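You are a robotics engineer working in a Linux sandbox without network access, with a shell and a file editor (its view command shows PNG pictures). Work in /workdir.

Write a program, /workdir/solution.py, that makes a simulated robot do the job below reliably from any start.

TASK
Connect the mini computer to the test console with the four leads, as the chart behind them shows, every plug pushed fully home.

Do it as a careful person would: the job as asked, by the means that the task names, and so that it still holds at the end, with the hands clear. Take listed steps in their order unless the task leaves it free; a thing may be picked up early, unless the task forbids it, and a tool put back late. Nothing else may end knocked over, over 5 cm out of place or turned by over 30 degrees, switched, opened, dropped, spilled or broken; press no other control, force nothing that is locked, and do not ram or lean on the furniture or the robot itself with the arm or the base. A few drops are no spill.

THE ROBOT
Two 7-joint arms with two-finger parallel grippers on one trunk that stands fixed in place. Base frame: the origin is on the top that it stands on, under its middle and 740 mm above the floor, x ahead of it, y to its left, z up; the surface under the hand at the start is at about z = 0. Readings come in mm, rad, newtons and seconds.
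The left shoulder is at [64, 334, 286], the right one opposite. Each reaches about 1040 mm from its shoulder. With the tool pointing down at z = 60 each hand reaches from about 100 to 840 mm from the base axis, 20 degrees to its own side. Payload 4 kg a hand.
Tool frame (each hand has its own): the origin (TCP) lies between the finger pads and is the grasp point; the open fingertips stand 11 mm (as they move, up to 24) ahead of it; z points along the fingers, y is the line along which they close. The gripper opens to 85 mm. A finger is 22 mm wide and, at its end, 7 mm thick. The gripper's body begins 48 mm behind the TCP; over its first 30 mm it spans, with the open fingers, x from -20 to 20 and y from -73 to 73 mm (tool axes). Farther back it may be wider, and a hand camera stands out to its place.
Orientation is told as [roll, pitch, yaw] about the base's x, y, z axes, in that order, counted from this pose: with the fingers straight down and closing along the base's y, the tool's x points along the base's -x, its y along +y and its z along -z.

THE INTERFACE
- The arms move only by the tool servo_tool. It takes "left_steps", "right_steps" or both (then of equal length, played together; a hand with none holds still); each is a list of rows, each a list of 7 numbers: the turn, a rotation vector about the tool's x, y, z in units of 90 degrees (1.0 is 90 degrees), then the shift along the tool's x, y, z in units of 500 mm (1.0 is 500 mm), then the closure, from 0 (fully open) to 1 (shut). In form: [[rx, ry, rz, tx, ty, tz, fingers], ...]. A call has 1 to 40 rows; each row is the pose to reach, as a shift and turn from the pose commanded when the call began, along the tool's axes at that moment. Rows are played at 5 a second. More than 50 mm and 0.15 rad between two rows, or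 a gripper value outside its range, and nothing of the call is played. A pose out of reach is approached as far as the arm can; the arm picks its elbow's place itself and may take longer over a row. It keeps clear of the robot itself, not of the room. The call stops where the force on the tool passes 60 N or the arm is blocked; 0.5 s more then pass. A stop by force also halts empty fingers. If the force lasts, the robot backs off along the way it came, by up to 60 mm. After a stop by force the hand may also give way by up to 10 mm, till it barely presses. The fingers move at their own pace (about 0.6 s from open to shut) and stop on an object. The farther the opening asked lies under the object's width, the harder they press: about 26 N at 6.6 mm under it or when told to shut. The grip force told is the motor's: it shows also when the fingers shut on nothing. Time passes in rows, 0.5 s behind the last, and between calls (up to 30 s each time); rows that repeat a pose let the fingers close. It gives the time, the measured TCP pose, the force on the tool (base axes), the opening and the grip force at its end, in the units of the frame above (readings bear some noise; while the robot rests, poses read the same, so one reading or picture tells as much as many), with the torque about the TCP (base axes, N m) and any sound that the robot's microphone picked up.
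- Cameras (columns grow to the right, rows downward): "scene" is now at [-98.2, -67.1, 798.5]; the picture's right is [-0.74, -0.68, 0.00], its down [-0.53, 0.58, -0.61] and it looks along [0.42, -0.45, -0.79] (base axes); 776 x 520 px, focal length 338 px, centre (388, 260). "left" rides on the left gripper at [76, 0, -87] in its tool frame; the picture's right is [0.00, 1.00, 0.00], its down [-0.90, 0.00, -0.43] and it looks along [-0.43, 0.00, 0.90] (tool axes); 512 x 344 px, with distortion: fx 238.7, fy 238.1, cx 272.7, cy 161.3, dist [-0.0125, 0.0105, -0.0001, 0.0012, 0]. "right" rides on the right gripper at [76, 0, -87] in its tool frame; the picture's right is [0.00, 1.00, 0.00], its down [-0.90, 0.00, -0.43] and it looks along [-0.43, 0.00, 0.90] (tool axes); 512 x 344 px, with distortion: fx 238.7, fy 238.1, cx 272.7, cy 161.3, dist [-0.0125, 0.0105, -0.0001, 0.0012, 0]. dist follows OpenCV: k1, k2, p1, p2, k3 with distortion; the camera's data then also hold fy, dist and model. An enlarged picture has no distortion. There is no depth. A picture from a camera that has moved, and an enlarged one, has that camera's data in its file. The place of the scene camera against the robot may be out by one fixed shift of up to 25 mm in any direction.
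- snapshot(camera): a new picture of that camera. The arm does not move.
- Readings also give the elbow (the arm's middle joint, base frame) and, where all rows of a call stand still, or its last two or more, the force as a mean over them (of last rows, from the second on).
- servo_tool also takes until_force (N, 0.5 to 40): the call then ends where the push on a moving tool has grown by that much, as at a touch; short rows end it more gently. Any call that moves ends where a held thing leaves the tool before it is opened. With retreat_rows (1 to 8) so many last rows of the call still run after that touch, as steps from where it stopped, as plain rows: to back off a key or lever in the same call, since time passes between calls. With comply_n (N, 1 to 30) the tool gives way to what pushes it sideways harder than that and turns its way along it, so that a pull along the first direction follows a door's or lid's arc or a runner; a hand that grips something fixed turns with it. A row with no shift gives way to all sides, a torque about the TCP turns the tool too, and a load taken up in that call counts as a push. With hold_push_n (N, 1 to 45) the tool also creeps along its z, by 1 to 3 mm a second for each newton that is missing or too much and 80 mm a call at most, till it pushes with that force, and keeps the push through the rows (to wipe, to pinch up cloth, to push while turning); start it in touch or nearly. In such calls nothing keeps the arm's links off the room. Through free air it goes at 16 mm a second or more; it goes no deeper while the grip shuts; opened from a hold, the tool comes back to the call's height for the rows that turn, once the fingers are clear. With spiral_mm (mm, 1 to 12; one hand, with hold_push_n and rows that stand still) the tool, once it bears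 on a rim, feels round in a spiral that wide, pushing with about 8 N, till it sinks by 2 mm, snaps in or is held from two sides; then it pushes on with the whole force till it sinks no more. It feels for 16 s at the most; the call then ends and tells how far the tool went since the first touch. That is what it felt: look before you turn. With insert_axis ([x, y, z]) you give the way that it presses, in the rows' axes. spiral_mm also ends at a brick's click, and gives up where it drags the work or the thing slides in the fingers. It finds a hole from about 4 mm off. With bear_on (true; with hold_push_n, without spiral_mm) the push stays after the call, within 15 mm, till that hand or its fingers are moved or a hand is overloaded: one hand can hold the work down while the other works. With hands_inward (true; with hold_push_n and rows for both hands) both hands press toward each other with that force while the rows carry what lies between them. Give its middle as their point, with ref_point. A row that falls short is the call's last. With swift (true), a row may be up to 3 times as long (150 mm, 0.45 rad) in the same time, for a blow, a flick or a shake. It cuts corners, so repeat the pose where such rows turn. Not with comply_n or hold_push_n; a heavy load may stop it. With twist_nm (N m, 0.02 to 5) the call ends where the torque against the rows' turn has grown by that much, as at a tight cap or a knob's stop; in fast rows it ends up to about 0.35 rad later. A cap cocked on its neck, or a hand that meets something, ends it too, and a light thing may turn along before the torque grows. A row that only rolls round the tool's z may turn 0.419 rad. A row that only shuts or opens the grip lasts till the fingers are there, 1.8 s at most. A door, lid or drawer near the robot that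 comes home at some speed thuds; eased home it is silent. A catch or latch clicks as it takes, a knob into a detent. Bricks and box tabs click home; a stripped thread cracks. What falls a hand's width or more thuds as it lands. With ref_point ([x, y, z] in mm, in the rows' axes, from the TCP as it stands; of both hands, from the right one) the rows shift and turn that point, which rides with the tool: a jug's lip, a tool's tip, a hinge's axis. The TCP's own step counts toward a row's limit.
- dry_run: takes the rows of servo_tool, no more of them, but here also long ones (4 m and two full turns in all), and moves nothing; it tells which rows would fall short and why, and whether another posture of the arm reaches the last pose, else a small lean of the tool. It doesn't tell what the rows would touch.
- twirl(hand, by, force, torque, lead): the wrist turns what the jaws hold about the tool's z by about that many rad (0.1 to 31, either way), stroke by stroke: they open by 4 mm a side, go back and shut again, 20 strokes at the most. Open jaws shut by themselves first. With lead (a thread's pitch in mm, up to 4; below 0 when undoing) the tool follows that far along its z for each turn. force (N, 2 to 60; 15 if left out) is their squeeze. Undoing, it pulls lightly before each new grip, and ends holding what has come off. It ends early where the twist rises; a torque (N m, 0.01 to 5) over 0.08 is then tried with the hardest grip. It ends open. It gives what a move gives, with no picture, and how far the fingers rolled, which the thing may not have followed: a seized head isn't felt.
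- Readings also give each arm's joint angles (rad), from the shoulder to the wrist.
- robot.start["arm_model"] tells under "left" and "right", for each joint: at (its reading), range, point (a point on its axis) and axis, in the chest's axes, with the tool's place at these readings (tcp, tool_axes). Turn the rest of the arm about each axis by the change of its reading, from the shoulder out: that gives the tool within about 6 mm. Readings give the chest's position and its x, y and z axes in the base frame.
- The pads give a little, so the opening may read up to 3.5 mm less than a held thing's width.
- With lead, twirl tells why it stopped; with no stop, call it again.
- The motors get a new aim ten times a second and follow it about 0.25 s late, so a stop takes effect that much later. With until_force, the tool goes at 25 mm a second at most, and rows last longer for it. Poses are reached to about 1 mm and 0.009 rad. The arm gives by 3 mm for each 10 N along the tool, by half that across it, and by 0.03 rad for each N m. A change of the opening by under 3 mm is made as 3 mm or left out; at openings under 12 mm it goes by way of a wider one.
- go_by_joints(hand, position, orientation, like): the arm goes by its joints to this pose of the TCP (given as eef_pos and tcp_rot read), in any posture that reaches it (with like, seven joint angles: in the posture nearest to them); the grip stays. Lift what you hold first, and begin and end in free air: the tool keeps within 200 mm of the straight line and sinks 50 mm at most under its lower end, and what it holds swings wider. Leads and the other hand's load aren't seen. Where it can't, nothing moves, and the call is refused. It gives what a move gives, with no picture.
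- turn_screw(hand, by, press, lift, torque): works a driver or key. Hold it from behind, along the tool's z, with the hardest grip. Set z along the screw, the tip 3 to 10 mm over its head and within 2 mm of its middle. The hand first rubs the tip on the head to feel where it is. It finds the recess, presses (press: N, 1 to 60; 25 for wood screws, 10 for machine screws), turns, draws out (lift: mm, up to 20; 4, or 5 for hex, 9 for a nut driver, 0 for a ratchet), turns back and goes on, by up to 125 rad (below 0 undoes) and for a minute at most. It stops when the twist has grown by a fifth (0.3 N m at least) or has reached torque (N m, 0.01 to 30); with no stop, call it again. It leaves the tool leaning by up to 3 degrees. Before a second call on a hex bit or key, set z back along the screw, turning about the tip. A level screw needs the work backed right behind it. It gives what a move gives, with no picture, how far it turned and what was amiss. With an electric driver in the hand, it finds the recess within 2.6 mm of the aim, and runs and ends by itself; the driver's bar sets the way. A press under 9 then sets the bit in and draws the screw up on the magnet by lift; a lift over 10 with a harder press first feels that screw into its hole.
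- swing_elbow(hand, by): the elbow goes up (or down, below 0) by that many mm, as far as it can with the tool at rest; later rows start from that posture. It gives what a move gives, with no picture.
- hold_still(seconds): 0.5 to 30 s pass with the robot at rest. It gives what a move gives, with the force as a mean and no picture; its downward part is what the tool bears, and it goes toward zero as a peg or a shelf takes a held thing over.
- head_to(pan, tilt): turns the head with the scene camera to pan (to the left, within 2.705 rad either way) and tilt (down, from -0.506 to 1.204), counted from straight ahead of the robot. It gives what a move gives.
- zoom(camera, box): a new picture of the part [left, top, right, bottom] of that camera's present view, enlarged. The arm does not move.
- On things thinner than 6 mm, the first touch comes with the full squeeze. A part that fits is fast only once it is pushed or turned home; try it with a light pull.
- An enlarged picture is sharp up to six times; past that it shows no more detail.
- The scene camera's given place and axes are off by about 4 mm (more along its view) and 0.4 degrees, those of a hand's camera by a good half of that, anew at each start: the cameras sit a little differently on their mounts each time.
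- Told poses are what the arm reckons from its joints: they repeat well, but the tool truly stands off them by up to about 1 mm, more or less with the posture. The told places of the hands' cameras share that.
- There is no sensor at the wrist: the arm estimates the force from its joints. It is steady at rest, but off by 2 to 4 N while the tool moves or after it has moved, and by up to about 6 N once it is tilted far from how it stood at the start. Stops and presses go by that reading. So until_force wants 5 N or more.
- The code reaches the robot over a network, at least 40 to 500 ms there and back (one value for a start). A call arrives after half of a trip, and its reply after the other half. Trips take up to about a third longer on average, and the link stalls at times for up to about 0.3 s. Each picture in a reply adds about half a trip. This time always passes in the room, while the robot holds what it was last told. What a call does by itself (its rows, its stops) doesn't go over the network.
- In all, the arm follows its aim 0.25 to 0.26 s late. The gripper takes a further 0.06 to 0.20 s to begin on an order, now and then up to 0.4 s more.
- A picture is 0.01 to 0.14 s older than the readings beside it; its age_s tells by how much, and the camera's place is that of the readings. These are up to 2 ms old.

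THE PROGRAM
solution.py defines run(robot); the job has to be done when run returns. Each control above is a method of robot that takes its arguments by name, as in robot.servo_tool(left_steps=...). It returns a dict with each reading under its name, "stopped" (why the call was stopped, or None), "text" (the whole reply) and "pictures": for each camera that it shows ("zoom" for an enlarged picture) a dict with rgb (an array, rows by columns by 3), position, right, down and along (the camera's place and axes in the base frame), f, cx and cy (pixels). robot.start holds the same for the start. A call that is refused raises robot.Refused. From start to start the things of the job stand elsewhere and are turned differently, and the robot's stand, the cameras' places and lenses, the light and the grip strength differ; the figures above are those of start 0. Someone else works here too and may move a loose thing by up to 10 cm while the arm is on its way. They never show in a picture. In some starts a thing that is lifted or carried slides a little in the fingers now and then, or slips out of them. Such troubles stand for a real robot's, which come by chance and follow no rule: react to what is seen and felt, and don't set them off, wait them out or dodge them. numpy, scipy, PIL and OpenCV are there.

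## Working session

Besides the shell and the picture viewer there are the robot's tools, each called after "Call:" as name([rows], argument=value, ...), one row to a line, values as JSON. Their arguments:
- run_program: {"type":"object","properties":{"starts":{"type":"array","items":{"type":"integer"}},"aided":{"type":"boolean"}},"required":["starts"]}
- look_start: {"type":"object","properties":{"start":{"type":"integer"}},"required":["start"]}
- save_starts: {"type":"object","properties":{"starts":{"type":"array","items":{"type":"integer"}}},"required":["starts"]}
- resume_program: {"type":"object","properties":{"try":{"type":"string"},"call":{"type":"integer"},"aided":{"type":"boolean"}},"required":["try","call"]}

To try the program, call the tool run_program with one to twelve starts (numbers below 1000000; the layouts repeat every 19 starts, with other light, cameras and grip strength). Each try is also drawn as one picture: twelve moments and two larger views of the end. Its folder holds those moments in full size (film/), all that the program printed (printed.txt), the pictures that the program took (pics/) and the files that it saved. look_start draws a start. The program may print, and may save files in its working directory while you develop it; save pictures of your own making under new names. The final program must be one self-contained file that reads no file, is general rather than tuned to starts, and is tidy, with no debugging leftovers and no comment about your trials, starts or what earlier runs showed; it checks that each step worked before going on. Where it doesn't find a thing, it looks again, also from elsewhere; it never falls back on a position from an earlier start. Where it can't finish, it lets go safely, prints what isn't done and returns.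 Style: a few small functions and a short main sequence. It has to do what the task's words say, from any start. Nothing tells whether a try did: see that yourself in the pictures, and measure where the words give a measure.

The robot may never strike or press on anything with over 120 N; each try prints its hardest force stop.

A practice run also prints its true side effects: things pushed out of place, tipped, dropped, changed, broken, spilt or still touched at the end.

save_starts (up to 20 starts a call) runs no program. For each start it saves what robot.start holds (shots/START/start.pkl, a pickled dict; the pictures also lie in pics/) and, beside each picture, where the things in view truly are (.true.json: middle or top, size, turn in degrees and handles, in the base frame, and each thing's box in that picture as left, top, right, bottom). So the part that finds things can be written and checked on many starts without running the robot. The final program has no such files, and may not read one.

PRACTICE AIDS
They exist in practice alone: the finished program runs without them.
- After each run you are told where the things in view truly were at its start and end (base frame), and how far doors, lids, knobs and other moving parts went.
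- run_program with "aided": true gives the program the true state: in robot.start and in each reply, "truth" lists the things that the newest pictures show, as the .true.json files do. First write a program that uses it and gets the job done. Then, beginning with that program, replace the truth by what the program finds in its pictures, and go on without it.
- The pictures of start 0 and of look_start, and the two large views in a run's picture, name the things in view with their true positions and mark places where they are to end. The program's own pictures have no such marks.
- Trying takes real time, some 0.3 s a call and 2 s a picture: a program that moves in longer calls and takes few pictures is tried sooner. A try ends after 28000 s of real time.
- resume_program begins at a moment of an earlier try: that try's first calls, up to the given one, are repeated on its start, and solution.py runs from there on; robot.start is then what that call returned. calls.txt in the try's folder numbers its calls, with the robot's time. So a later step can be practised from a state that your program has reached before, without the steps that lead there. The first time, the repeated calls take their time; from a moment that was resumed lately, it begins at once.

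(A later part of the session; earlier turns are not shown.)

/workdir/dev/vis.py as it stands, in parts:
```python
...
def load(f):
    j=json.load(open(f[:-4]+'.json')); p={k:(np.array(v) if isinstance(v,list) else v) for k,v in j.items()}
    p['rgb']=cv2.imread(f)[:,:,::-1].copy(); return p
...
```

```bash
cd /workdir && cat dev/dbg.py dev/build.sh dev/base.py && ls runs | tail -30 && ls dev
```

```text
# ======== debug wrapper
import functools, pickle, time as _time
np.set_printoptions(precision=1, suppress=True, linewidth=200)
_U = np.array([1, -1, 0]) / np.sqrt(2); _V = np.array([1, 1, 0]) / np.sqrt(2)
def _w(p):
    p = np.asarray(p, float)
    return np.r_[p[:3] @ _U, p[:3] @ _V, p[2:]]
_LOG = []; _N = [0, 0.0]; _PICS = []
def _log(*a): _LOG.append(f'[{_N[0]} {_N[1]:.0f}s] ' + ' '.join(str(x) for x in a))
def _s(x):
    if isinstance(x, Box): return x.name
    if isinstance(x, Grip): return f'Grip({x.colour},{x.lean},{x.side},{"cable" if x.by_cable else "body"})'
    if isinstance(x, np.ndarray) and x.shape == (4,): return str(_w(x))
    if isinstance(x, tuple): return '(' + ','.join(_s(y) for y in x) + ')'
    if isinstance(x, float): return f'{x:.2f}'
    if isinstance(x, (str, int, bool)): return str(x)
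    return ''
def _trace(name, before=True, after=False, owner=None):
    f = getattr(owner, name) if owner else globals()[name]
    @functools.wraps(f)
    def g(*a, **k):
        if before: _log('>', name, *[_s(x) for x in a])
        try: r = f(*a, **k)
        except Trouble as e: _log('! TROUBLE', name, e); raise
        if after: _log('<', name, _s(r), *([] if before else [_s(x) for x in a]))
        return r
    setattr(owner, name, g) if owner else globals().__setitem__(name, g)
for _n in ('find_boxes', 'calibrate', 'push_back', 'read_chart', 'take', 'lay_down', 'rake', 'plug_in', 'let_go', 'work_on', 'push_home'): _trace(_n)
for _n in ('fit_face', 'fit_plug', 'read_view'): _trace(_n, False, True)
_survey = survey
def survey(hand, boxes):
    t = _survey(hand, boxes)
    _log('SURVEY', 'mount', hand.mount[:3], {c: [str(_w(p) - np.r_[_w(t.middle)[:2], 0, 0]) for p in v] for c, v in t.plugs.items()})
    return t
_look = Hand.look
def _look2(self, target, width):
    p = _look(self, target, width)
    import inspect as _i
    q = object.__new__(Picture); q.__dict__ = dict(p.__dict__); q.rgb = p.rgb.astype(np.uint8); del q.grey
    _PICS.append(dict(n=_N[0], by=_i.stack()[1].function, pic=q.__dict__, target=target, tool=self.pose(), holding=self.holding and dict(self.holding.__dict__),
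                      boxes=[dict(name=b.name, pose=b.pose.copy(), home=set(b.home), wanted=dict(b.wanted)) for b in self.boxes]))
    return p
Hand.look = _look2
class _Proxy:
    def __init__(s, r): s._r = r; s.start = r.start; s.Refused = r.Refused
    def __getattr__(s, n):
        def call(**k):
            r = getattr(s._r, n)(**k); _N[0] += 1
            if 'right_eef_pos' in r:
                _N[1] = r['time_s']; R = Rotation.from_euler('xyz', r['right_tcp_rot']).as_euler('yxz', degrees=True)
                extra = {a: str(b)[:60] for a, b in r.items() if not a.startswith(('left', 'right_', 'right joints', 'chest', 'head')) and a not in ('text', 'truth', 'pictures', 'time_s') and b}
                _log('   .', len(k.get('right_steps', [])), _w(r['right_eef_pos']), R * (-1, 1, 1), 'F', _w(r['right_force']), 'op', r['right_opening'], r['right_gripper_force'], extra or '')
            return r
        return call
_run = run
def run(robot):
    t0 = _time.process_time()
    try: _run(_Proxy(robot))
    finally:
        print('calls', _N[0], 'sim', _N[1], 'cpu', round(_time.process_time() - t0), 'blocked', sum('> push_home' in l for l in _LOG) - sum('> plug_in' in l for l in _LOG),
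              'stagings', sum('> lay_down' in l for l in _LOG), 'rakes', sum('> rake' in l for l in _LOG))
        open('log.txt', 'w').write('\n'.join(_LOG) + '\n'); pickle.dump(_PICS, open('pics.pkl', 'wb'))
#!/bin/sh
cd /workdir; cat dev/src.py dev/dbg.py $1 > solution.py; python3 -c "import solution"
import numpy as np, cv2, pickle
from scipy.spatial.transform import Rotation as Rot
np.set_printoptions(precision=2, suppress=True, linewidth=160)
DOWN = np.diag([-1.0, 1.0, -1.0])
U = np.array([1, -1, 0]) / np.sqrt(2); V = np.array([1, 1, 0]) / np.sqrt(2); Z = np.array([0, 0, 1.0])
def W(u, v, z): return u * U + v * V + z * Z
def uvz(p): return np.array([np.dot(p, U), np.dot(p, V), p[2]])
def tool(yaw, lean=0.0):
    return Rot.from_euler('yz', [-lean, yaw], degrees=True).as_matrix() @ DOWN
def rpy(R): return Rot.from_matrix(R @ DOWN).as_euler('xyz')
class Arm:
    def __init__(s, robot, side='right'):
        s.robot, s.side = robot, side
        s.last = robot.start; s.grip = 1 - min(85, s.last[side + '_opening']) / 85; s.sync()
    def pose(s):
        return np.array(s.last[s.side + '_eef_pos'], float), Rot.from_euler('xyz', s.last[s.side + '_tcp_rot']).as_matrix() @ DOWN
    def sync(s): s.p, s.R = s.pose()
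    def rows(s, p, R, step=40, turn=0.13):
        d = s.R.T @ (p - s.p); r = Rot.from_matrix(s.R.T @ R).as_rotvec()
        n = int(max(1, np.ceil(np.linalg.norm(d) / step), np.ceil(np.linalg.norm(r) / turn)))
        return [[*(r * k / n / (np.pi / 2)), *(d * k / n / 500), s.grip] for k in range(1, n + 1)]
    def log(s, tag):
        r = s.last; p, R = s.pose()
        print(tag, 't', r['time_s'], 'p', uvz(p), 'err', uvz(p - s.p), np.degrees(uvz(Rot.from_matrix(R @ s.R.T).as_rotvec())), 'F', uvz(r[s.side + '_force']), 'op', r[s.side + '_opening'], r[s.side + '_gripper_force'], 'q', np.array(r[s.side + '_joint angles']), r['stopped'] or '',
              {k: v for k, v in r.items() if not k.startswith(('left_', 'right_', 'chest', 'head', 'right joints')) and k not in ('text', 'truth', 'pictures', 'stopped', 'time_s')} or '')
    def move(s, p, R=None, step=40, tag='move', **kw):
        R = s.R if R is None else R
        s.last = s.robot.servo_tool(**{s.side + '_steps': s.rows(p, R, step)}, **kw)
        s.p, s.R = np.array(p, float), R
        s.log(tag)
        q, Q = s.pose()
        if s.last['stopped'] or any('short' in k for k in s.last): s.sync()
        return s.last
    def jaws(s, w):
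        s.grip = 1 - w / 85
        s.last = s.robot.servo_tool(**{s.side + '_steps': [[0] * 6 + [s.grip]] * 3}); s.log('jaws')
def zoom_at(robot, pic, p, k):
    d = p - pic['position']; x = pic['cx'] + pic['f'] * d @ pic['right'] / (d @ pic['along']); y = pic['cy'] + pic['f'] * d @ pic['down'] / (d @ pic['along'])
    w, h = 256 / k, 172 / k
    x = np.clip(x, w, 512 - w); y = np.clip(y, h, 344 - h)
    return robot.zoom(camera='right', box=[float(x - w), float(y - h), float(x + w), float(y + h)])
002_start1
003_start1
004_start0
004_start12
004_start4
004_start7
005_start1
006_start1
007_start3
008_start19
008_start21
008_start22
008_start23
008_start24
008_start25
008_start27
008_start28
008_start29
008_start30
009_start41
010_start38
010_start40
010_start42
010_start45
010_start50
010_start55
base.py
build.sh
cal.pkl
dbg.py
e1.py
e2.py
e3.py
e4.py
g1.py
kin.py
mont.py
src.py
t1.py
t10.py
t11.py
t12.py
t2.py
t3.py
t4.py
t5.py
t6.py
t7.py
t8.py
t9.py
v1.py
vis.py
```

```bash
cd /workdir && sed -n 296,472p dev/src.py
```

```text
def plug_outline(picture, colour, pose):
    """Where a plug's body with its neck, and where its nose would show in a picture."""
    width, height, nose = PLUGS[colour]
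    circle = np.c_[np.cos(np.arange(0.5, 16) * np.pi / 8), np.sin(np.arange(0.5, 16) * np.pi / 8)]
    section = circle if colour == 'black' else np.sign(circle) * abs(circle) ** 0.25

    def solid(*ends):
        points = np.vstack([np.c_[np.full(16, x), rim] for x, rim in ends]) @ level(pose[3]).T + pose[:3]
        hull = cv2.convexHull(np.rint(16 * picture.pixels(points)).astype(np.int32))
        return cv2.fillConvexPoly(np.zeros(picture.grey.shape, np.uint8), hull, 255, cv2.LINE_AA, 4)

    body, tip = section * (width, height) / 2, section * HOLES[colour] / 2
    plug = np.maximum(solid((-14, body), (14, body)), solid((-14, 4 * circle), (-24, 3 * circle)))
    return plug / np.float32(255), cv2.subtract(solid((14, tip), (14 + nose, tip)), plug) / np.float32(255)


def fit_plug(picture, colour, pose):
    """How well, and at which pose near the given one, a plug's outline shows in a picture."""
    seen = 2 * picture.colours(pose[:3])[colour] - 1
    size = plug_outline(picture, colour, pose)[0].sum() + 1

    def score(change):
        plug, nose = plug_outline(picture, colour, shifted(pose, change[0], change[1], 0, change[2]))
        return float((plug * seen).sum() + (colour == 'white') * (nose * seen.clip(0)).sum()) / size

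    best, (out, right, turn) = polish(score, np.zeros(3), [3, 3, 8])
    return best, shifted(pose, out, right, 0, turn)


class Table:
    """The leads on the table in front of the boxes, seen from above at one pixel a mm."""

    def __init__(self, pictures, boxes):
        self.boxes, self.pictures, self.middle = boxes, pictures, middle(boxes)
        self.corner = shifted(self.middle, -20, -320, 6)
        halves = [(picture, picture.colours(self.middle[:3]), shifted(self.corner, 0, 320 * k))
                  for k, picture in enumerate(pictures)]
        self.seen = {colour: np.hstack([picture.plan(maps[colour], corner, (320, 360))
                                        for picture, maps, corner in halves]) for colour in halves[0][1]}
        edge = np.flatnonzero(self.seen.pop('wood').mean(0) > 0.25).max(initial=0)
        for seen in self.seen.values():
            seen[:, edge - 2:] = 0
        self.plugs = {colour: self.find(colour) for colour in PLUGS}

    def find(self, colour):
        """The poses of a lead's loose plugs, from left to right."""
        turns = range(0, 360, 8)
        scores = np.stack([cv2.filter2D(self.seen[colour], -1, plug_stamp(colour, turn)) for turn in turns])
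        best, poses = scores.max(0), []
        for _ in range(8):
            _, score, _, (x, y) = cv2.minMaxLoc(best)
            if score < 0.45 or len(poses) == sum(colour not in box.home for box in self.boxes):
                break
            pose = shifted(self.corner, y, x, PLUGS[colour][1] / 2 - 6, turns[scores[:, y, x].argmax()])
            cv2.circle(best, (x, y), 30, 0, -1)
            if min(box.distance(pose[None, :3]) for box in self.boxes) > 6:
                poses.append(fit_plug(self.pictures[x >= 320], colour, pose)[1])
        return sorted(poses, key=lambda pose: local(self.middle, pose[:3])[1])

    def plug_for(self, colour, box):
        """The pose of the loose plug that is to go into this box, or None."""
        poses = sorted(self.plugs[colour], key=lambda pose: abs(local(box.pose, pose[:3])[1]))
        if len(poses) == 2:
            return self.plugs[colour][int(local(self.middle, box.pose[:3])[1] > 0)]
        return poses[0] if poses else None

    def covered(self, colour, pose, outs, rights):
        """How many square mm of other leads lie in a patch beside a pose."""
        points = np.array([(-out, -right, 0) for out in outs for right in rights]) @ level(pose[3]).T
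        y, x, _ = np.rint(local(self.corner, pose[:3] + points)).astype(int).T
        return sum((seen[y.clip(0, 359), x.clip(0, 639)] > 0.6).mean() for other, seen in self.seen.items()
                   if other != colour) * np.ptp(outs) * np.ptp(rights)


class Grip:
    """A way to hold a plug: the pads so far behind its middle, the tool leaning back over the cable."""

    def __init__(self, colour, lean, by_cable=False, side=0):
        width, height, _ = PLUGS[colour]
        self.colour, self.lean, self.side, self.by_cable = colour, lean, side, by_cable
        self.width = 5 if by_cable else width
        self.back = 37 if by_cable else 4 + max(0, -0.35 * lean)
        pad = np.array([-self.back, -side, 1 + 11 * abs(np.sin(np.radians(lean))) - height / 2])
        self.offset = pad - FINGER * tool(0, lean)[:, 2]

    def at(self, pose, out=0.0, up=0.0):
        """The tool's pose for a plug at this pose, drawn back and raised by so much."""
        return at(pose, out, 0, up) + level(pose[3]) @ self.offset, tool(pose[3], self.lean)

    def has_room(self, table, pose):
        """Whether the open fingers come down on bare table."""
        outs, across = self.back + np.linspace(-11, 11, 12), self.width / 2 + np.linspace(1, 13, 7)
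        return all(table.covered(self.colour, pose, outs, self.side + sign * across[across > 0]) < 12
                   for sign in (-1, 1))


# ---------------------------------------------------------------- the hand

class Hand:
    """The right arm with its gripper and its camera."""

    def __init__(self, robot):
        self.robot, self.state, self.lens = robot, robot.start, robot.start['pictures']['right']
        self.opening, self.holding, self.boxes, self.mount = OPEN, None, [], np.zeros(6)
        self.aim = place, axes = self.pose()
        self.eye = axes.T @ (self.lens['position'] - place)
        self.sight = axes.T @ np.column_stack([self.lens[key] for key in ('right', 'down', 'along')])

    def pose(self):
        turn = Rotation.from_euler('xyz', self.state['right_tcp_rot'])
        return np.array(self.state['right_eef_pos']), turn.as_matrix() @ DOWN

    def fits(self, pose, opening, gap, slack=0):
        """Whether the arm reaches a pose with slack to spare, and the gripper stays clear by gap."""
        place, axes = pose
        if not NEAREST + slack < np.linalg.norm(place - WRIST * axes[:, 2] - SHOULDER) < FARTHEST - slack:
            return False
        outside = gripper_points(opening)
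        points = place + outside @ axes.T
        return points[outside[:, 2] < -10, 2].min() > 12 and all(box.distance(points) > gap for box in self.boxes)

    def play(self, poses, step=40, **stops):
        """Takes the hand's aim through the poses in straight lines; False if a stop cut that short.

        In a touch the arm gives, so an aim beyond the touch is a push of about 2 N a mm.
        """
        path = [pose for start, end in zip([self.aim] + poses, poses) for pose in between(start, end, step)]
        for first in range(0, len(path), 38):
            (place, axes), part = self.aim, path[first:first + 38]
            rows = [[*Rotation.from_matrix(axes.T @ turned).as_rotvec() / (np.pi / 2),
                     *axes.T @ (point - place) / 500, 1 - self.opening / OPEN] for point, turned in part]
            self.state = self.robot.servo_tool(right_steps=rows + rows[-1:], **stops)
            self.aim = self.pose() if self.state['stopped'] else part[-1]
            if self.state['stopped']:
                return False
        return True

    def move(self, *poses, step=40, **stops):
        """Goes through free air. What it misses the last pose by is made good on the next move."""
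        for path in (poses, poses[-1:], poses[-1:]):
            if not self.play(list(path), step, **stops):
                raise Trouble('the hand was stopped on its way')
            miss = np.linalg.norm(self.pose()[0] - poses[-1][0])
            self.aim = blend(self.aim, self.pose(), 0.5 if miss < 1.5 else 1)
            if miss < 3:
                return
        raise Trouble('the hand did not reach its place')

    def shift(self, by, step=40, **stops):
        return self.play([(self.aim[0] + by, self.aim[1])], step, **stops)

    def travel(self, pose, step=40):
        """Goes to a pose through the air, higher up wherever the boxes or the arm's reach ask for it."""
        path = [self.pose()] + between(self.pose(), pose, 15)
        opening = self.state['right_opening']
        lifts = [next((z for z in range(0, 260, 5) if self.fits((place + z * UP, axes), opening, 3, 2)), 0)
                 for place, axes in path]
        lifts[1:-1] = np.max([lifts[:-2], lifts[1:-1], lifts[2:]], 0)
        path = [(place + z * UP, axes) for (place, axes), z in zip(path, lifts)]
        self.move(*(path if any(lifts) else path[-1:]), step=step)

    def jaws(self, opening):
        """Opens or shuts the fingers and tells the gap between them."""
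        self.opening = opening
        self.state = self.robot.servo_tool(right_steps=[[0] * 6 + [1 - opening / OPEN]] * 4)
        return self.state['right_opening']

    def view(self, target, axes, distance):
        """Brings the camera to so far from a target, which then shows below the fingers."""
        self.travel((target - axes @ (self.eye + distance * np.array([-0.276, 0, 0.961])), axes))

    def look(self, target, width):
        """An enlarged picture, so many mm wide, round a point."""
        place, axes = self.pose()
        ray, f = self.sight.T @ (axes.T @ (target - place) - self.eye), self.lens['f']
```

```bash
cd /workdir && grep -v '   \. ' runs/010_start42/log.txt | grep -v fit_face | grep -v read_view | cut -c1-330 | head -70
```

```text
[0 0s] > find_boxes  
[8 10s] > calibrate  console
[26 37s] > read_chart  
[30 43s] > push_back  computer
[39 63s] > push_back  console
[46 80s] > find_boxes  
[60 95s] < fit_plug (0.40,[406.  -78.9   4.5 132.2])  white [404.7 -80.4   4.5 133. ]
[60 95s] < fit_plug (0.40,[749.3 -70.4   4.5 318.8])  white [750.7 -72.3   4.5 317. ]
[60 95s] < fit_plug (0.64,[ 432.7 -227.     5.5  117.7])  black [ 430.7 -226.4    5.5  117. ]
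[60 95s] < fit_plug (0.37,[ 746.  -144.7    5.5  345.9])  black [ 748.7 -142.3    5.5  349. ]
[60 95s] < fit_plug (0.48,[ 428.3 -178.1    6.   128.8])  blue [ 425.7 -178.4    6.   133. ]
[60 95s] < fit_plug (0.41,[ 772.6 -206.1    6.   315.6])  blue [ 774.7 -206.2    6.   317. ]
[60 95s] < fit_plug (0.82,[ 437.  -260.9    5.5  135.7])  red [ 435.7 -260.4    5.5  133. ]
[60 95s] < fit_plug (0.79,[ 780.1 -254.     5.5  317.2])  red [ 781.7 -254.2    5.5  317. ]
[60 95s] SURVEY mount [ 0.4 -0.4 -1. ] {'white': ['[-189.6  -56.6    4.5  132.2]', '[153.6 -48.1   4.5 318.8]'], 'black': ['[-162.9 -204.7    5.5  117.7]', '[ 150.4 -122.3    5.5  345.9]'], 'blue': ['[-167.3 -155.7    6.   128.8]', '[ 177.  -183.8    6.   315.6]'], 'red': ['[-158.7 -238.5    5.5  135.7]', '[ 184.5 -231.6    5.5 
[60 95s] > work_on   white console
[60 95s] > rake  white [749.3 -70.4   4.5 318.8] console
[73 123s] < fit_plug (0.34,[406.8 -79.3   4.5 137.1])  white [404.6 -80.3   4.5 133. ]
[73 123s] < fit_plug (0.33,[ 749.7 -108.6    4.5  310.8])  white [ 750.6 -110.3    4.5  309. ]
[73 123s] < fit_plug (0.65,[ 432.5 -226.7    5.5  117.2])  black [ 430.6 -226.3    5.5  117. ]
[73 123s] < fit_plug (0.36,[ 746.  -144.3    5.5  348.3])  black [ 748.6 -142.3    5.5  349. ]
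[73 123s] < fit_plug (0.47,[ 428.7 -178.     6.   128.7])  blue [ 425.6 -178.3    6.   133. ]
[73 123s] < fit_plug (0.23,[ 772.4 -205.9    6.   317.8])  blue [ 774.6 -206.3    6.   317. ]
[73 123s] < fit_plug (0.82,[ 436.8 -260.5    5.5  135.5])  red [ 435.6 -260.3    5.5  133. ]
[73 123s] < fit_plug (0.77,[ 779.9 -254.2    5.5  317.1])  red [ 781.6 -254.4    5.5  317. ]
[73 123s] SURVEY mount [ 0.4 -0.4 -1. ] {'white': ['[-188.8  -57.     4.5  137.1]', '[154.1 -86.3   4.5 310.8]'], 'black': ['[-163.2 -204.4    5.5  117.2]', '[ 150.4 -122.     5.5  348.3]'], 'blue': ['[-167.  -155.7    6.   128.7]', '[ 176.8 -183.5    6.   317.8]'], 'red': ['[-158.8 -238.2    5.5  135.5]', '[ 184.3 -231.9    5.5
[73 123s] > work_on   white console
[73 123s] > take  Grip(white,12,0,body) [ 749.7 -108.6    4.5  310.8]
[76 134s] < fit_plug (0.75,[ 749.3 -112.3    4.5  306.7])  white [ 749.7 -108.6    4.5  310.8]
[81 146s] > plug_in  console
[84 152s] > push_home  Grip(white,12,0,body) [735.8 -41.2  37.6  45.1]
[104 180s] < fit_plug (0.43,[ 468.8 -109.1    4.5  107.1])  white [ 466.  -108.3    4.5  109.1]
[104 180s] < fit_plug (0.62,[ 432.7 -227.     5.5  118.2])  black [ 431.2 -226.3    5.5  117.1]
[104 180s] < fit_plug (0.37,[ 746.4 -144.5    5.5  346.4])  black [ 749.1 -141.9    5.5  349.1]
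[104 180s] < fit_plug (0.47,[ 428.6 -177.9    6.   129. ])  blue [ 426.1 -178.3    6.   133.1]
[104 180s] < fit_plug (0.39,[ 772.6 -206.3    6.   317.6])  blue [ 775.1 -205.8    6.   317.1]
[104 180s] < fit_plug (0.83,[ 437.  -260.7    5.5  135.1])  red [ 435.2 -260.3    5.5  133.1]
[104 180s] < fit_plug (0.79,[ 780.2 -253.9    5.5  316.9])  red [ 782.2 -253.8    5.5  317.1]
[104 180s] SURVEY mount [ 0.4 -0.4 -1. ] {'white': ['[-127.2  -87.     4.5  107.1]'], 'black': ['[-163.2 -204.9    5.5  118.2]', '[ 150.5 -122.4    5.5  346.4]'], 'blue': ['[-167.3 -155.8    6.   129. ]', '[ 176.7 -184.2    6.   317.6]'], 'red': ['[-158.9 -238.6    5.5  135.1]', '[ 184.3 -231.9    5.5  316.9]']}
[104 180s] > work_on   white computer
[104 180s] > take  Grip(white,12,0,body) [ 468.8 -109.1    4.5  107.1]
[107 190s] < fit_plug (0.69,[ 467.1 -111.4    4.5  109.8])  white [ 468.8 -109.1    4.5  107.1]
[112 201s] > plug_in  computer
[115 207s] > push_home  Grip(white,12,0,body) [523.7 -33.5  37.3  44.7]
[134 232s] < fit_plug (0.60,[ 432.8 -226.7    5.5  117.1])  black [ 431.  -226.2    5.5  117.1]
[134 232s] < fit_plug (0.37,[ 746.4 -144.4    5.5  346.5])  black [ 748.9 -141.9    5.5  349.1]
[134 232s] < fit_plug (0.48,[ 428.5 -177.9    6.   128.8])  blue [ 426.  -178.2    6.   133.1]
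[134 232s] < fit_plug (0.36,[ 772.1 -206.     6.   316.7])  blue [ 775.  -205.9    6.   317.1]
[134 232s] < fit_plug (0.81,[ 437.1 -260.7    5.5  135.3])  red [ 436.1 -260.2    5.5  133.1]
[134 232s] < fit_plug (0.79,[ 780.2 -254.     5.5  316.4])  red [ 782.  -253.9    5.5  317.1]
[134 232s] SURVEY mount [ 0.4 -0.4 -1. ] {'white': [], 'black': ['[-163.  -204.6    5.5  117.1]', '[ 150.6 -122.3    5.5  346.5]'], 'blue': ['[-167.3 -155.9    6.   128.8]', '[ 176.3 -184.     6.   316.7]'], 'red': ['[-158.7 -238.7    5.5  135.3]', '[ 184.4 -231.9    5.5  316.4]']}
[134 232s] > work_on   black console
[134 232s] > take  Grip(black,12,0,body) [ 746.4 -144.4    5.5  346.5]
[137 242s] < fit_plug (0.82,[ 745.9 -145.1    5.5  345.4])  black [ 746.4 -144.4    5.5  346.5]
[142 254s] > plug_in  console
[145 259s] > push_home  Grip(black,12,0,body) [631.2 -42.1  37.5  45.4]
[164 285s] < fit_plug (0.61,[ 432.5 -227.     5.5  122.1])  black [ 430.1 -226.9    5.5  125. ]
[164 285s] < fit_plug (0.47,[ 428.6 -177.4    6.   129.3])  blue [ 426.  -177.9    6.   133. ]
[164 285s] < fit_plug (0.39,[ 772.6 -206.2    6.   317.6])  blue [ 775.  -205.7    6.   317. ]
[164 285s] < fit_plug (0.82,[ 437.2 -260.2    5.5  135.4])  red [ 436.1 -259.9    5.5  133. ]
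[164 285s] < fit_plug (0.79,[ 780.3 -253.7    5.5  316.4])  red [ 782.1 -253.7    5.5  317. ]
[164 285s] SURVEY mount [ 0.4 -0.4 -1. ] {'white': [], 'black': ['[-163.5 -205.2    5.5  122.1]'], 'blue': ['[-167.4 -155.6    6.   129.3]', '[ 176.7 -184.4    6.   317.6]'], 'red': ['[-158.7 -238.4    5.5  135.4]', '[ 184.4 -231.9    5.5  316.4]']}
[164 285s] > work_on   black computer
[164 285s] > take  Grip(black,16,0,body) [ 432.5 -227.     5.5  122.1]
[167 295s] < fit_plug (0.87,[ 431.9 -228.6    5.5  122.4])  black [ 432.5 -227.     5.5  122.1]
[169 301s] ! TROUBLE take the fingers came down on something
[169 301s] ! TROUBLE work_on the fingers came down on something
[169 301s] > let_go   computer
[177 312s] < fit_plug (0.60,[ 432.  -227.1    5.5  121.9])  black [ 429.9 -227.3    5.5  125.1]
[177 312s] < fit_plug (0.48,[ 428.2 -177.8    6.   129. ])  blue [ 425.8 -178.3    6.   133.1]
```

```bash
cd /workdir && awk '/^\[16[4-9] |^\[17[0-3] /' runs/010_start42/log.txt | grep -v fit_ | cut -c1-220; grep -E 'SURVEY|TROUBLE work|> take|> lay|> rake|> plug_in' runs/010_start42/log.txt | sed -n '18,200p' | sed 's/SURVEY mount \[[^]]*\]//' | cut -c1-260
```

```text
[164 285s] SURVEY mount [ 0.4 -0.4 -1. ] {'white': [], 'black': ['[-163.5 -205.2    5.5  122.1]'], 'blue': ['[-167.4 -155.6    6.   129.3]', '[ 176.7 -184.4    6.   317.6]'], 'red': ['[-158.7 -238.4    5.5  135.4]', '[ 1
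[164 285s] > work_on   black computer
[164 285s] > take  Grip(black,16,0,body) [ 432.5 -227.     5.5  122.1]
[165 293s]    . 12 [ 442.8 -229.1   93.1] [ 16.1  -0.2 122. ] F [-1.8 -1.6 -0.8] op 85.2 0.1 
[166 295s]    . 4 [ 442.9 -229.1   93. ] [ 16.1  -0.2 122. ] F [-1.8 -1.7 -0.8] op 22.8 0.0 
[168 299s]    . 5 [ 442.1 -230.7   40.7] [ 16.2  -0.1 122.5] F [-0.2 -1.1  0.5] op 22.8 0.1 
[169 301s]    . 6 [ 443.2 -230.9   30.4] [ 16.1   0.  122.4] F [-1.6 -2.1  4.3] op 22.8 0.1 {'stopped': 'stopped in row 6 (right hand): the force on the tool changed', 'stopped in row 6 (right hand)': 'the force on the t
[169 301s] ! TROUBLE take the fingers came down on something
[169 301s] ! TROUBLE work_on the fingers came down on something
[169 301s] > let_go   computer
[170 303s]    . 4 [ 443.2 -230.9   30.4] [ 16.1  -0.1 122.4] F [-1.8 -2.3  4.2] op 22.8 0.0 
[171 306s]    . 10 [ 442.6 -231.1  129.7] [ 16.1  -0.2 122.5] F [-1.4 -1.8 -1.7] op 22.8 0.0 
[172 309s]    . 12 [ 596.4 -256.8  342. ] [ 6.   0.1 45. ] F [-0.8 -0.1 -1.3] op 22.8 0.1 
[173 312s]    . 4 [ 596.2 -256.8  341.7] [ 6.   0.1 45.1] F [-0.9 -0.1 -1.3] op 85.2 0.0 
[190 339s]  {'white': [], 'black': ['[-163.7 -205.     5.5  122.5]'], 'blue': ['[-167.2 -156.1    6.   131. ]', '[ 177.1 -183.7    6.   316. ]'], 'red': ['[-159.1 -238.5    5.5  135.8]', '[ 184.4 -231.9    5.5  317.2]']}
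[190 339s] > take  Grip(black,16,0,body) [ 432.1 -227.3    5.5  122.5]
[195 355s] ! TROUBLE work_on the fingers came down on something
[203 366s]  {'white': [], 'black': ['[-163.4 -205.1    5.5  122.3]'], 'blue': ['[-167.3 -155.6    6.   130.1]', '[ 176.8 -183.9    6.   316.8]'], 'red': ['[-159.  -238.4    5.5  136.2]', '[ 184.4 -231.9    5.5  317.4]']}
[203 366s] > take  Grip(black,16,0,body) [ 432.3 -227.5    5.5  122.3]
[208 382s] ! TROUBLE work_on the fingers came down on something
[216 392s]  {'white': [], 'black': ['[-163.5 -205.2    5.5  121.7]'], 'blue': ['[-167.1 -156.3    6.   130.6]', '[ 176.2 -184.5    6.   317.8]'], 'red': ['[-159.3 -238.6    5.5  135.6]', '[ 183.9 -232.1    5.5  317.1]']}
[216 392s] > take  Grip(blue,12,0,body) [ 771.9 -206.3    6.   317.8]
[224 414s] > plug_in  console
[248 449s]  {'white': [], 'black': ['[-163.7 -205.     5.5  122. ]'], 'blue': ['[-161.9 -155.6    6.   124.5]'], 'red': ['[-159.1 -238.3    5.5  135.5]', '[ 184.4 -232.     5.5  316.7]']}
[248 449s] > take  Grip(blue,16,-3,body) [ 433.9 -177.8    6.   124.5]
[256 471s] > plug_in  computer
[279 504s]  {'white': [], 'black': ['[-163.7 -205.3    5.5  123.6]'], 'blue': [], 'red': ['[-159.2 -238.6    5.5  135.6]', '[ 184.5 -231.9    5.5  317.3]']}
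[279 504s] > take  Grip(red,12,0,body) [ 779.9 -253.7    5.5  317.3]
[287 526s] > plug_in  console
[310 560s]  {'white': [], 'black': ['[-163.5 -205.4    5.5  123.9]'], 'blue': [], 'red': ['[-157.5 -239.7    5.5  147.1]']}
[310 560s] > take  Grip(red,14,0,body) [ 438.1 -261.6    5.5  147.1]
[315 576s] ! TROUBLE work_on the fingers came down on something
[323 587s]  {'white': [], 'black': ['[-164.1 -205.2    5.5  124.9]'], 'blue': [], 'red': ['[-157.4 -239.7    5.5  147.1]']}
[323 587s] > take  Grip(red,14,0,body) [ 438.3 -261.7    5.5  147.1]
[328 604s] ! TROUBLE work_on the fingers came down on something
[336 615s]  {'white': [], 'black': ['[-164.3 -205.1    5.5  124.7]'], 'blue': [], 'red': ['[-157.3 -239.6    5.5  147.2]']}
[336 615s] > take  Grip(red,14,0,body) [ 438.4 -261.6    5.5  147.2]
[341 632s] ! TROUBLE work_on the fingers came down on something
[349 643s]  {'white': [], 'black': ['[-164.1 -205.2    5.5  124.9]'], 'blue': [], 'red': ['[-157.1 -239.7    5.5  147. ]']}
[349 643s] > take  Grip(red,14,0,body) [ 438.5 -261.7    5.5  147. ]
[354 660s] ! TROUBLE work_on the fingers came down on something
[362 670s]  {'white': [], 'black': ['[-164.4 -205.1    5.5  125.3]'], 'blue': [], 'red': ['[-157.2 -239.7    5.5  146.9]']}
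[362 670s] > take  Grip(black,16,0,body) [ 431.3 -227.2    5.5  125.3]
[367 686s] ! TROUBLE work_on the fingers came down on something
[375 697s]  {'white': [], 'black': ['[-164.5 -205.1    5.5  125. ]'], 'blue': [], 'red': ['[-157.4 -239.7    5.5  148.1]']}
[375 697s] > take  Grip(black,16,0,body) [ 431.2 -227.1    5.5  125. ]
[380 713s] ! TROUBLE work_on the fingers came down on something
[388 723s]  {'white': [], 'black': ['[-164.5 -205.1    5.5  125.2]'], 'blue': [], 'red': ['[-157.2 -239.8    5.5  147.7]']}
[388 723s] > take  Grip(black,16,0,body) [ 431.  -227.1    5.5  125.2]
[393 739s] ! TROUBLE work_on the fingers came down on something
[401 749s]  {'white': [], 'black': ['[-164.5 -205.     5.5  125.6]'], 'blue': [], 'red': ['[-157.4 -239.7    5.5  148.2]']}
[401 749s] > take  Grip(black,16,0,body) [ 431.1 -227.     5.5  125.6]
[409 771s] > lay_down  [ 595.5 -272.     5.5  125.6]
[419 788s]  {'white': [], 'black': [], 'blue': [], 'red': []}
[419 788s] ! TROUBLE work_on the plug was not found
[427 799s]  {'white': [], 'black': [], 'blue': [], 'red': []}
[427 799s] ! TROUBLE work_on the plug was not found
[435 810s]  {'white': [], 'black': [], 'blue': [], 'red': []}
[435 810s] ! TROUBLE work_on the plug was not found
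[443 820s]  {'white': [], 'black': [], 'blue': [], 'red': []}
[443 820s] ! TROUBLE work_on the plug was not found
[451 831s]  {'white': [], 'black': [], 'blue': [], 'red': []}
```

```bash
cd /workdir && cat > dev/pp.py <<'E'
import sys, pickle, numpy as np, cv2
# pp.py run out cols scale by[:every] | n1,n2
P = pickle.load(open(f'runs/{sys.argv[1]}/pics.pkl','rb'))
cols, sc = int(sys.argv[3]), float(sys.argv[4])
sel = sys.argv[5]
if sel[0].isdigit():
    ns = [int(x) for x in sel.split(',')]; Q = [p for p in P if p['n'] in ns]
else:
    Q = [p for p in P if p['by'] == sel]
    if len(sys.argv) > 6: Q = Q[slice(*[int(x) if x else None for x in sys.argv[6].split(':')])]
ims = []
for p in Q:
    im = cv2.resize(p['pic']['rgb'][:, :, ::-1], None, fx=sc, fy=sc, interpolation=cv2.INTER_AREA if sc < 1 else cv2.INTER_CUBIC)
    im = np.ascontiguousarray(im[::-1, ::-1]); cv2.putText(im, str(p['n']), (4, 16), 0, 0.55, (0, 0, 255), 2); ims.append(im)
h = max(i.shape[0] for i in ims); w = max(i.shape[1] for i in ims)
ims = [cv2.copyMakeBorder(i, 0, h - i.shape[0], 0, w - i.shape[1], 0) for i in ims]
while len(ims) % cols: ims.append(np.zeros_like(ims[0]))
cv2.imwrite(sys.argv[2], np.vstack([np.hstack(ims[k:k + cols]) for k in range(0, len(ims), cols)]))
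print([(p['n'], p['by']) for p in Q], ims[0].shape)
E
python3 -c "
import pickle
P=pickle.load(open('runs/010_start42/pics.pkl','rb')); print([(p['n'],p['by']) for p in P])"; python3 dev/pp.py 010_start42 /tmp/a.png 2 0.9 163,164,167,76
```

```text
[(3, 'spot_boxes'), (4, 'spot_boxes'), (7, 'spot_boxes'), (8, 'spot_boxes'), (10, 'inspect'), (12, 'inspect'), (14, 'inspect'), (16, 'inspect'), (18, 'inspect'), (20, 'inspect'), (22, 'inspect'), (24, 'inspect'), (26, 'inspect'), (28, 'read_chart'), (30, 'inspect'), (39, 'inspect'), (49, 'spot_boxes'), (50, 'spot_boxes'), (53, 'spot_boxes'), (54, 'spot_boxes'), (57, '<genexpr>'), (58, '<genexpr>'), (59, 'survey'), (60, 'survey'), (70, '<genexpr>'), (71, '<genexpr>'), (72, 'survey'), (73, 'survey'), (76, 'take'), (83, 'plug_in'), (101, '<genexpr>'), (102, '<genexpr>'), (103, 'survey'), (104, 'survey'), (107, 'take'), (114, 'plug_in'), (131, '<genexpr>'), (132, '<genexpr>'), (133, 'survey'), (134, 'survey'), (137, 'take'), (144, 'plug_in'), (161, '<genexpr>'), (162, '<genexpr>'), (163, 'survey'), (164, 'survey'), (167, 'take'), (174, '<genexpr>'), (175, '<genexpr>'), (176, 'survey'), (177, 'survey'), (180, 'take'), (187, '<genexpr>'), (188, '<genexpr>'), (189, 'survey'), (190, 'survey'), (193, 'take'), (200, '<genexpr>'), (201, '<genexpr>'), (202, 'survey'), (203, 'survey'), (206, 'take'), (213, '<genexpr>'), (214, '<genexpr>'), (215, 'survey'), (216, 'survey'), (219, 'take'), (226, 'plug_in'), (245, '<genexpr>'), (246, '<genexpr>'), (247, 'survey'), (248, 'survey'), (251, 'take'), (258, 'plug_in'), (276, '<genexpr>'), (277, '<genexpr>'), (278, 'survey'), (279, 'survey'), (282, 'take'), (289, 'plug_in'), (307, '<genexpr>'), (308, '<genexpr>'), (309, 'survey'), (310, 'survey'), (313, 'take'), (320, '<genexpr>'), (321, '<genexpr>'),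 (322, 'survey'), (323, 'survey'), (326, 'take'), (333, '<genexpr>'), (334, '<genexpr>'), (335, 'survey'), (336, 'survey'), (339, 'take'), (346, '<genexpr>'), (347, '<genexpr>'), (348, 'survey'), (349, 'survey'), (352, 'take'), (359, '<genexpr>'), (360, '<genexpr>'), (361, 'survey'), (362, 'survey'), (365, 'take'), (372, '<genexpr>'), (373, '<genexpr>'), (374, 'survey'), (375, 'survey'), (378, 'take'), (385, '<genexpr>'), (386, '<genexpr>'), (387, 'survey'), (388, 'survey'), (391, 'take'), (398, '<genexpr>'), (399, '<genexpr>'), (400, 'survey'), (401, 'survey'), (404, 'take'), (416, '<genexpr>'), (417, '<genexpr>'), (418, 'survey'), (419, 'survey'), (424, '<genexpr>'), (425, '<genexpr>'), (426, 'survey'), (427, 'survey'), (432, '<genexpr>'), (433, '<genexpr>'), (434, 'survey'), (435, 'survey'), (440, '<genexpr>'), (441, '<genexpr>'), (442, 'survey'), (443, 'survey'), (448, '<genexpr>'), (449, '<genexpr>'), (450, 'survey'), (451, 'survey')]
[(76, 'take'), (163, 'survey'), (164, 'survey'), (167, 'take')] (311, 461, 3)
```

```bash
cd /workdir && python3 dev/pp.py 010_start42 /tmp/a.png 3 1.0 163,164,167,313,404,418; ls runs/010_start42/ runs/010_start42/film
```

```text
[(163, 'survey'), (164, 'survey'), (167, 'take'), (313, 'take'), (404, 'take'), (418, 'survey')] (346, 512, 3)
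runs/010_start42/:
calls.txt
film
film.png
log.txt
pics
pics.pkl
printed.txt
solution.py

runs/010_start42/film:
00_0s.png
01_35s.png
02_71s.png
03_93s.png
04_140s.png
05_199s.png
06_276s.png
07_387s.png
08_540s.png
09_637s.png
10_747s.png
11_834s.png
```

View /tmp/a.png

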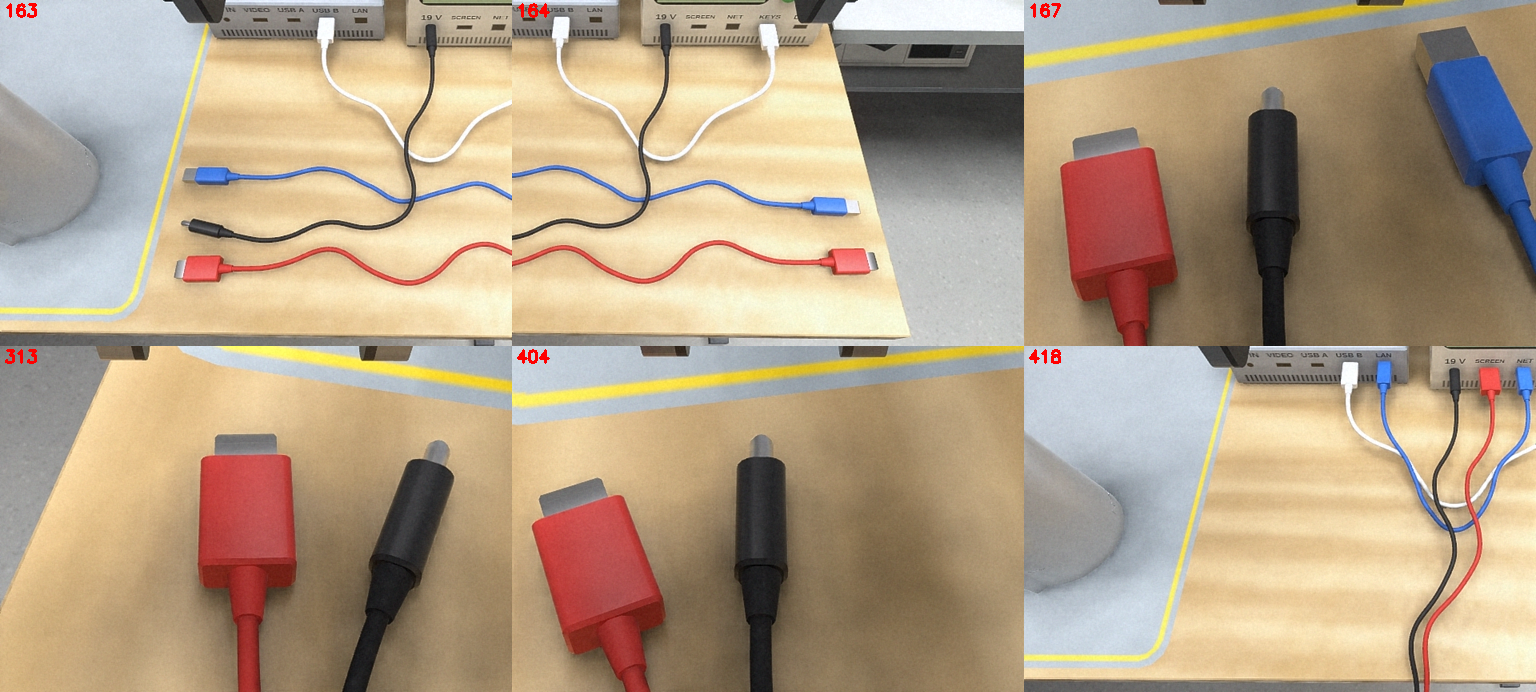

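```bash
cd /workdir && cat > dev/touch.py <<'E'
import re,sys
for r in sys.argv[1:]:
    L=open(f'runs/{r}/log.txt').read().split('\n')
    for i,l in enumerate(L):
        if '> take' in l:
            rows=[x for x in L[i+1:i+12] if '   . ' in x]
            t=rows[3] if len(rows)>3 else ''
            bad=any('came down' in x for x in L[i+1:i+9])
            print(r[4:],l.split('take')[1][:52], '|', re.sub(r'\s+',' ',t.split('.',1)[1])[:75], 'STOP' if 'stopped' in t else '', 'BAD' if bad else '')
E
python3 dev/touch.py 010_start42 010_start50; awk '/^\[(40[4-9]|41[0-5]) /' runs/010_start42/log.txt | grep -v fit_ | cut -c1-160
```

```text
start42   Grip(white,12,0,body) [ 749.7 -108.6    4.5  310.8 |  6 [ 740.5 -110.7 25.8] [ 12.3 0.1 -53.4] F [-0.7 -0.4 5.9] op 27.9 0.1   
start42   Grip(white,12,0,body) [ 468.8 -109.1    4.5  107.1 |  6 [ 475.9 -115.7 25.6] [ 11.8 0. 109.9] F [ 1.6 -1.2 9.9] op 28.9 0.0   
start42   Grip(black,12,0,body) [ 746.4 -144.4    5.5  346.5 |  6 [ 738.5 -149.8 26.2] [ 12.3 -0.1 -14.5] F [-2.5 -0.6 9. ] op 23.7 0.4   
start42   Grip(black,16,0,body) [ 432.5 -227.     5.5  122.1 |  6 [ 443.2 -230.9 30.4] [ 16.1 0. 122.4] F [-1.6 -2.1 4.3] op 22.8 0.1 {'st STOP BAD
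start42   Grip(black,16,0,body) [ 432.  -227.1    5.5  121.9 |  6 [ 442.4 -230.2 30.1] [ 16.1 0. 122.6] F [ 0.1 -0.8 2.8] op 22.8 0.3 {'st STOP BAD
start42   Grip(black,16,0,body) [ 432.1 -227.3    5.5  122.5 |  6 [ 443. -230.3 29.9] [ 15.8 0.6 122.3] F [-0.6 -0.4 3.4] op 22.8 0.0 {'st STOP BAD
start42   Grip(black,16,0,body) [ 432.3 -227.5    5.5  122.3 |  6 [ 442.4 -231.2 30.1] [ 15.9 -0.2 122.3] F [ 0.5 -1.1 4.3] op 23.1 0.4 {' STOP BAD
start42   Grip(blue,12,0,body) [ 771.9 -206.3    6.   317.8] |  6 [ 764.1 -207.6 26. ] [ 11.9 0. -47. ] F [-3.3 -0.4 5.9] op 26.4 0.1   
start42   Grip(blue,16,-3,body) [ 433.9 -177.8    6.   124.5 |  6 [ 443.5 -184.6 26. ] [ 16.1 0. 129.1] F [-0.7 0.6 6.6] op 26.0 0.6   
start42   Grip(red,12,0,body) [ 779.9 -253.7    5.5  317.3] |  6 [ 771.7 -254.2 25.4] [ 12. 0. -44.2] F [-2.6 0.2 6.2] op 32.4 0.4   
start42   Grip(red,14,0,body) [ 438.1 -261.6    5.5  147.1] |  6 [ 448. -261.4 29.5] [ 14. -0. 147.9] F [-0. -1.6 4.5] op 31.6 0.3 {'stop STOP BAD
start42   Grip(red,14,0,body) [ 438.3 -261.7    5.5  147.1] |  6 [ 448.9 -262. 29.1] [ 13.6 -0.5 147.8] F [ 0.8 -0.9 3.4] op 32.4 0.4 {'s STOP BAD
start42   Grip(red,14,0,body) [ 438.4 -261.6    5.5  147.2] |  6 [ 448.4 -261.6 29.2] [ 13.9 -0.3 148. ] F [ 0.1 -0.6 2.7] op 31.6 0.1 {' STOP BAD
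start42   Grip(red,14,0,body) [ 438.5 -261.7    5.5  147. ] |  6 [ 448.4 -261.9 29.3] [ 14. 0. 148.] F [-0.6 -0.6 3.4] op 32.0 0.1 {'stop STOP BAD
start42   Grip(black,16,0,body) [ 431.3 -227.2    5.5  125.3 |  6 [ 442.2 -229.9 30. ] [ 16. 0.6 125.8] F [-0.4 -1.7 2.9] op 22.8 0.1 {'st STOP BAD
start42   Grip(black,16,0,body) [ 431.2 -227.1    5.5  125.  |  6 [ 442. -230.6 30.1] [ 15.9 0.3 125.9] F [-0.6 -0.5 2.9] op 23.1 1.0 {'st STOP BAD
start42   Grip(black,16,0,body) [ 431.  -227.1    5.5  125.2 |  6 [ 441.9 -230.2 30.1] [ 16. 0.3 125.2] F [-0.2 0.5 2.9] op 22.8 0.1 {'sto STOP BAD
start42   Grip(black,16,0,body) [ 431.1 -227.     5.5  125.6 |  6 [ 441.7 -230.2 26.2] [ 15.8 -0.1 125.7] F [-1.1 -1.8 1.5] op 22.8 0.0 {' STOP 
start50   Grip(white,12,0,body) [ 779.  -117.7    4.5  324.5 |  6 [ 771. -121.8 25.4] [ 11.8 0.1 -38.4] F [-1. -1. 5.2] op 28.4 0.0   
start50   Grip(white,12,0,body) [ 448.4 -100.8    4.5  122.9 |  6 [ 457.1 -104.7 25.1] [ 12. 0. 126.9] F [ 1.1 -0.2 6.8] op 27.6 0.0   
start50   Grip(black,12,0,body) [ 772.8 -106.4    5.5  328.1 |  6 [ 765.2 -108.9 25.5] [ 11.9 0. -35.3] F [-1.3 0.3 3.8] op 23.6 0.0   
start50   Grip(black,20,0,body) [ 419.2 -153.     5.5  128.  |  6 [ 431.2 -154.3 26.2] [ 20. -0.2 130.4] F [0.4 0.1 7.3] op 22.8 0.1   
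start50   Grip(black,12,0,body) [ 651.8 -147.4    5.5  366.8 |  6 [ 649. -155.7 31. ] [12.3 -0.3 5.7] F [-0.8 0.6 3.5] op 23.2 0.0 {'stopp STOP BAD
start50   Grip(black,12,0,body) [ 651.4 -146.6    5.5  364.  |  6 [ 648.9 -154.8 30.9] [12.1 0. 3.4] F [-1.7 1.3 5. ] op 23.2 0.0 {'stoppe STOP BAD
start50   Grip(black,12,0,body) [ 651.4 -146.6    5.5  362.9 |  6 [ 649. -155.3 30.7] [11.9 0.3 3.4] F [-1.1 0.2 4.1] op 23.2 0.1 {'stoppe STOP BAD
start50   Grip(blue,12,3,body) [ 758.8 -194.1    6.   320.3] |  6 [ 749.4 -198.7 25.6] [ 12.1 -0.1 -44.8] F [-0.6 -0.6 5.2] op 26.4 0.1   
start50   Grip(blue,14,-3,body) [ 443.2 -190.2    6.   128.  |  6 [ 453.6 -194.8 25.7] [ 14. 0. 131.8] F [ 0.1 -1.8 8.8] op 25.6 1.1   
start50   Grip(red,12,0,body) [ 777.2 -261.4    5.5  314.8] |  6 [ 768.1 -262.3 25. ] [ 12.2 0. -44.8] F [-0.2 1.1 4.9] op 32.0 0.1   
start50   Grip(red,12,0,body) [ 464.  -259.5    5.5  147.7] |  6 [ 472.7 -257.6 24.9] [ 11.9 0.2 148.2] F [-0.2 -1.2 4.7] op 32.0 0.1   
start50   Grip(red,-6,0,body) [ 536.1 -306.1    5.5  159.6] |  6 [ 539.1 -304.9 24.2] [ -6.1 -0.2 158.6] F [0.7 0.3 6.5] op 31.6 0.6   
start50   Grip(black,-14,3,body) [ 628.4 -137.3    5.5  350. |  6 [ 627.1 -143.1 29.8] [-14.1 0. -4. ] F [-0.6 0.4 3.4] op 23.6 0.7 {'stop STOP BAD
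start50   Grip(black,12,0,body) [ 628.3 -138.4    5.5  355.1 |  6 [ 623.9 -145.7 29. ] [12.1 -0.3 -2.1] F [0. 1.1 4.1] op 23.2 0.1 {'stopp STOP 
start50   Grip(black,12,0,body) [ 627.6 -136.9    5.5  359.9 |  6 [ 623.1 -145.7 27.8] [12.2 -0.4 1.9] F [-2.3 -0.8 9.9] op 23.2 0.6   
start50   Grip(black,12,0,body) [ 623.4 -136.6    5.5  363.2 |  6 [ 619.4 -144.3 27.6] [12.3 -0.7 4.3] F [-0.2 0.4 11.9] op 23.6 0.8   
[405 764s]    . 5 [ 442.  -230.4   40.6] [ 15.9  -0.2 125.7] F [-0.6 -0.9  0.6] op 22.8 0.0 
[406 766s]    . 6 [ 441.7 -230.2   26.2] [ 15.8  -0.1 125.7] F [-1.1 -1.8  1.5] op 22.8 0.0 {'stopped': 'stopped in row 6 (right hand): the force on the tool ch
[407 767s]    . 2 [ 441.6 -230.2   27.5] [ 15.8  -0.2 125.7] F [-0.9 -1.5  0. ] op 22.8 0.1 
[408 769s]    . 4 [ 441.6 -230.2   27.3] [ 16.4   0.  125.7] F [-1.3 -1.7  0.1] op 11.2 23.0 
[409 771s]    . 6 [ 441.5 -230.4   82.4] [ 16.4   0.  125.7] F [-0.6 -1.5 -1.1] op 11.2 23.3 
[409 771s] > lay_down  [ 595.5 -272.     5.5  125.6]
[410 774s]    . 10 [ 606.1 -273.7   77.6] [ 15.9  -0.1 125.7] F [-2.5 -0.5 -0.5] op 11.2 23.3 
[411 778s]    . 11 [ 605.7 -273.4   29.8] [ 15.9  -0.1 125.7] F [-0.4  0.1  4.4] op 10.8 22.3 
[412 781s]    . 4 [ 605.8 -272.8   30.6] [ 15.9  -0.1 125.7] F [-0.8 -0.1  1.9] op 21.2 0.1 
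[413 783s]    . 6 [ 605.8 -273.3   98. ] [ 15.9  -0.1 125.7] F [-0.7 -1.1 -1. ] op 21.2 0.0 
[414 786s]    . 12 [ 595.3 -255.9  342.5] [ 5.7  0.1 45. ] F [-2.3 -0.8 -1.1] op 21.2 0.0 
[415 788s]    . 4 [ 595.3 -256.   342.2] [ 5.7  0.1 45. ] F [-2.2 -0.8 -1. ] op 84.8 0.0 
```

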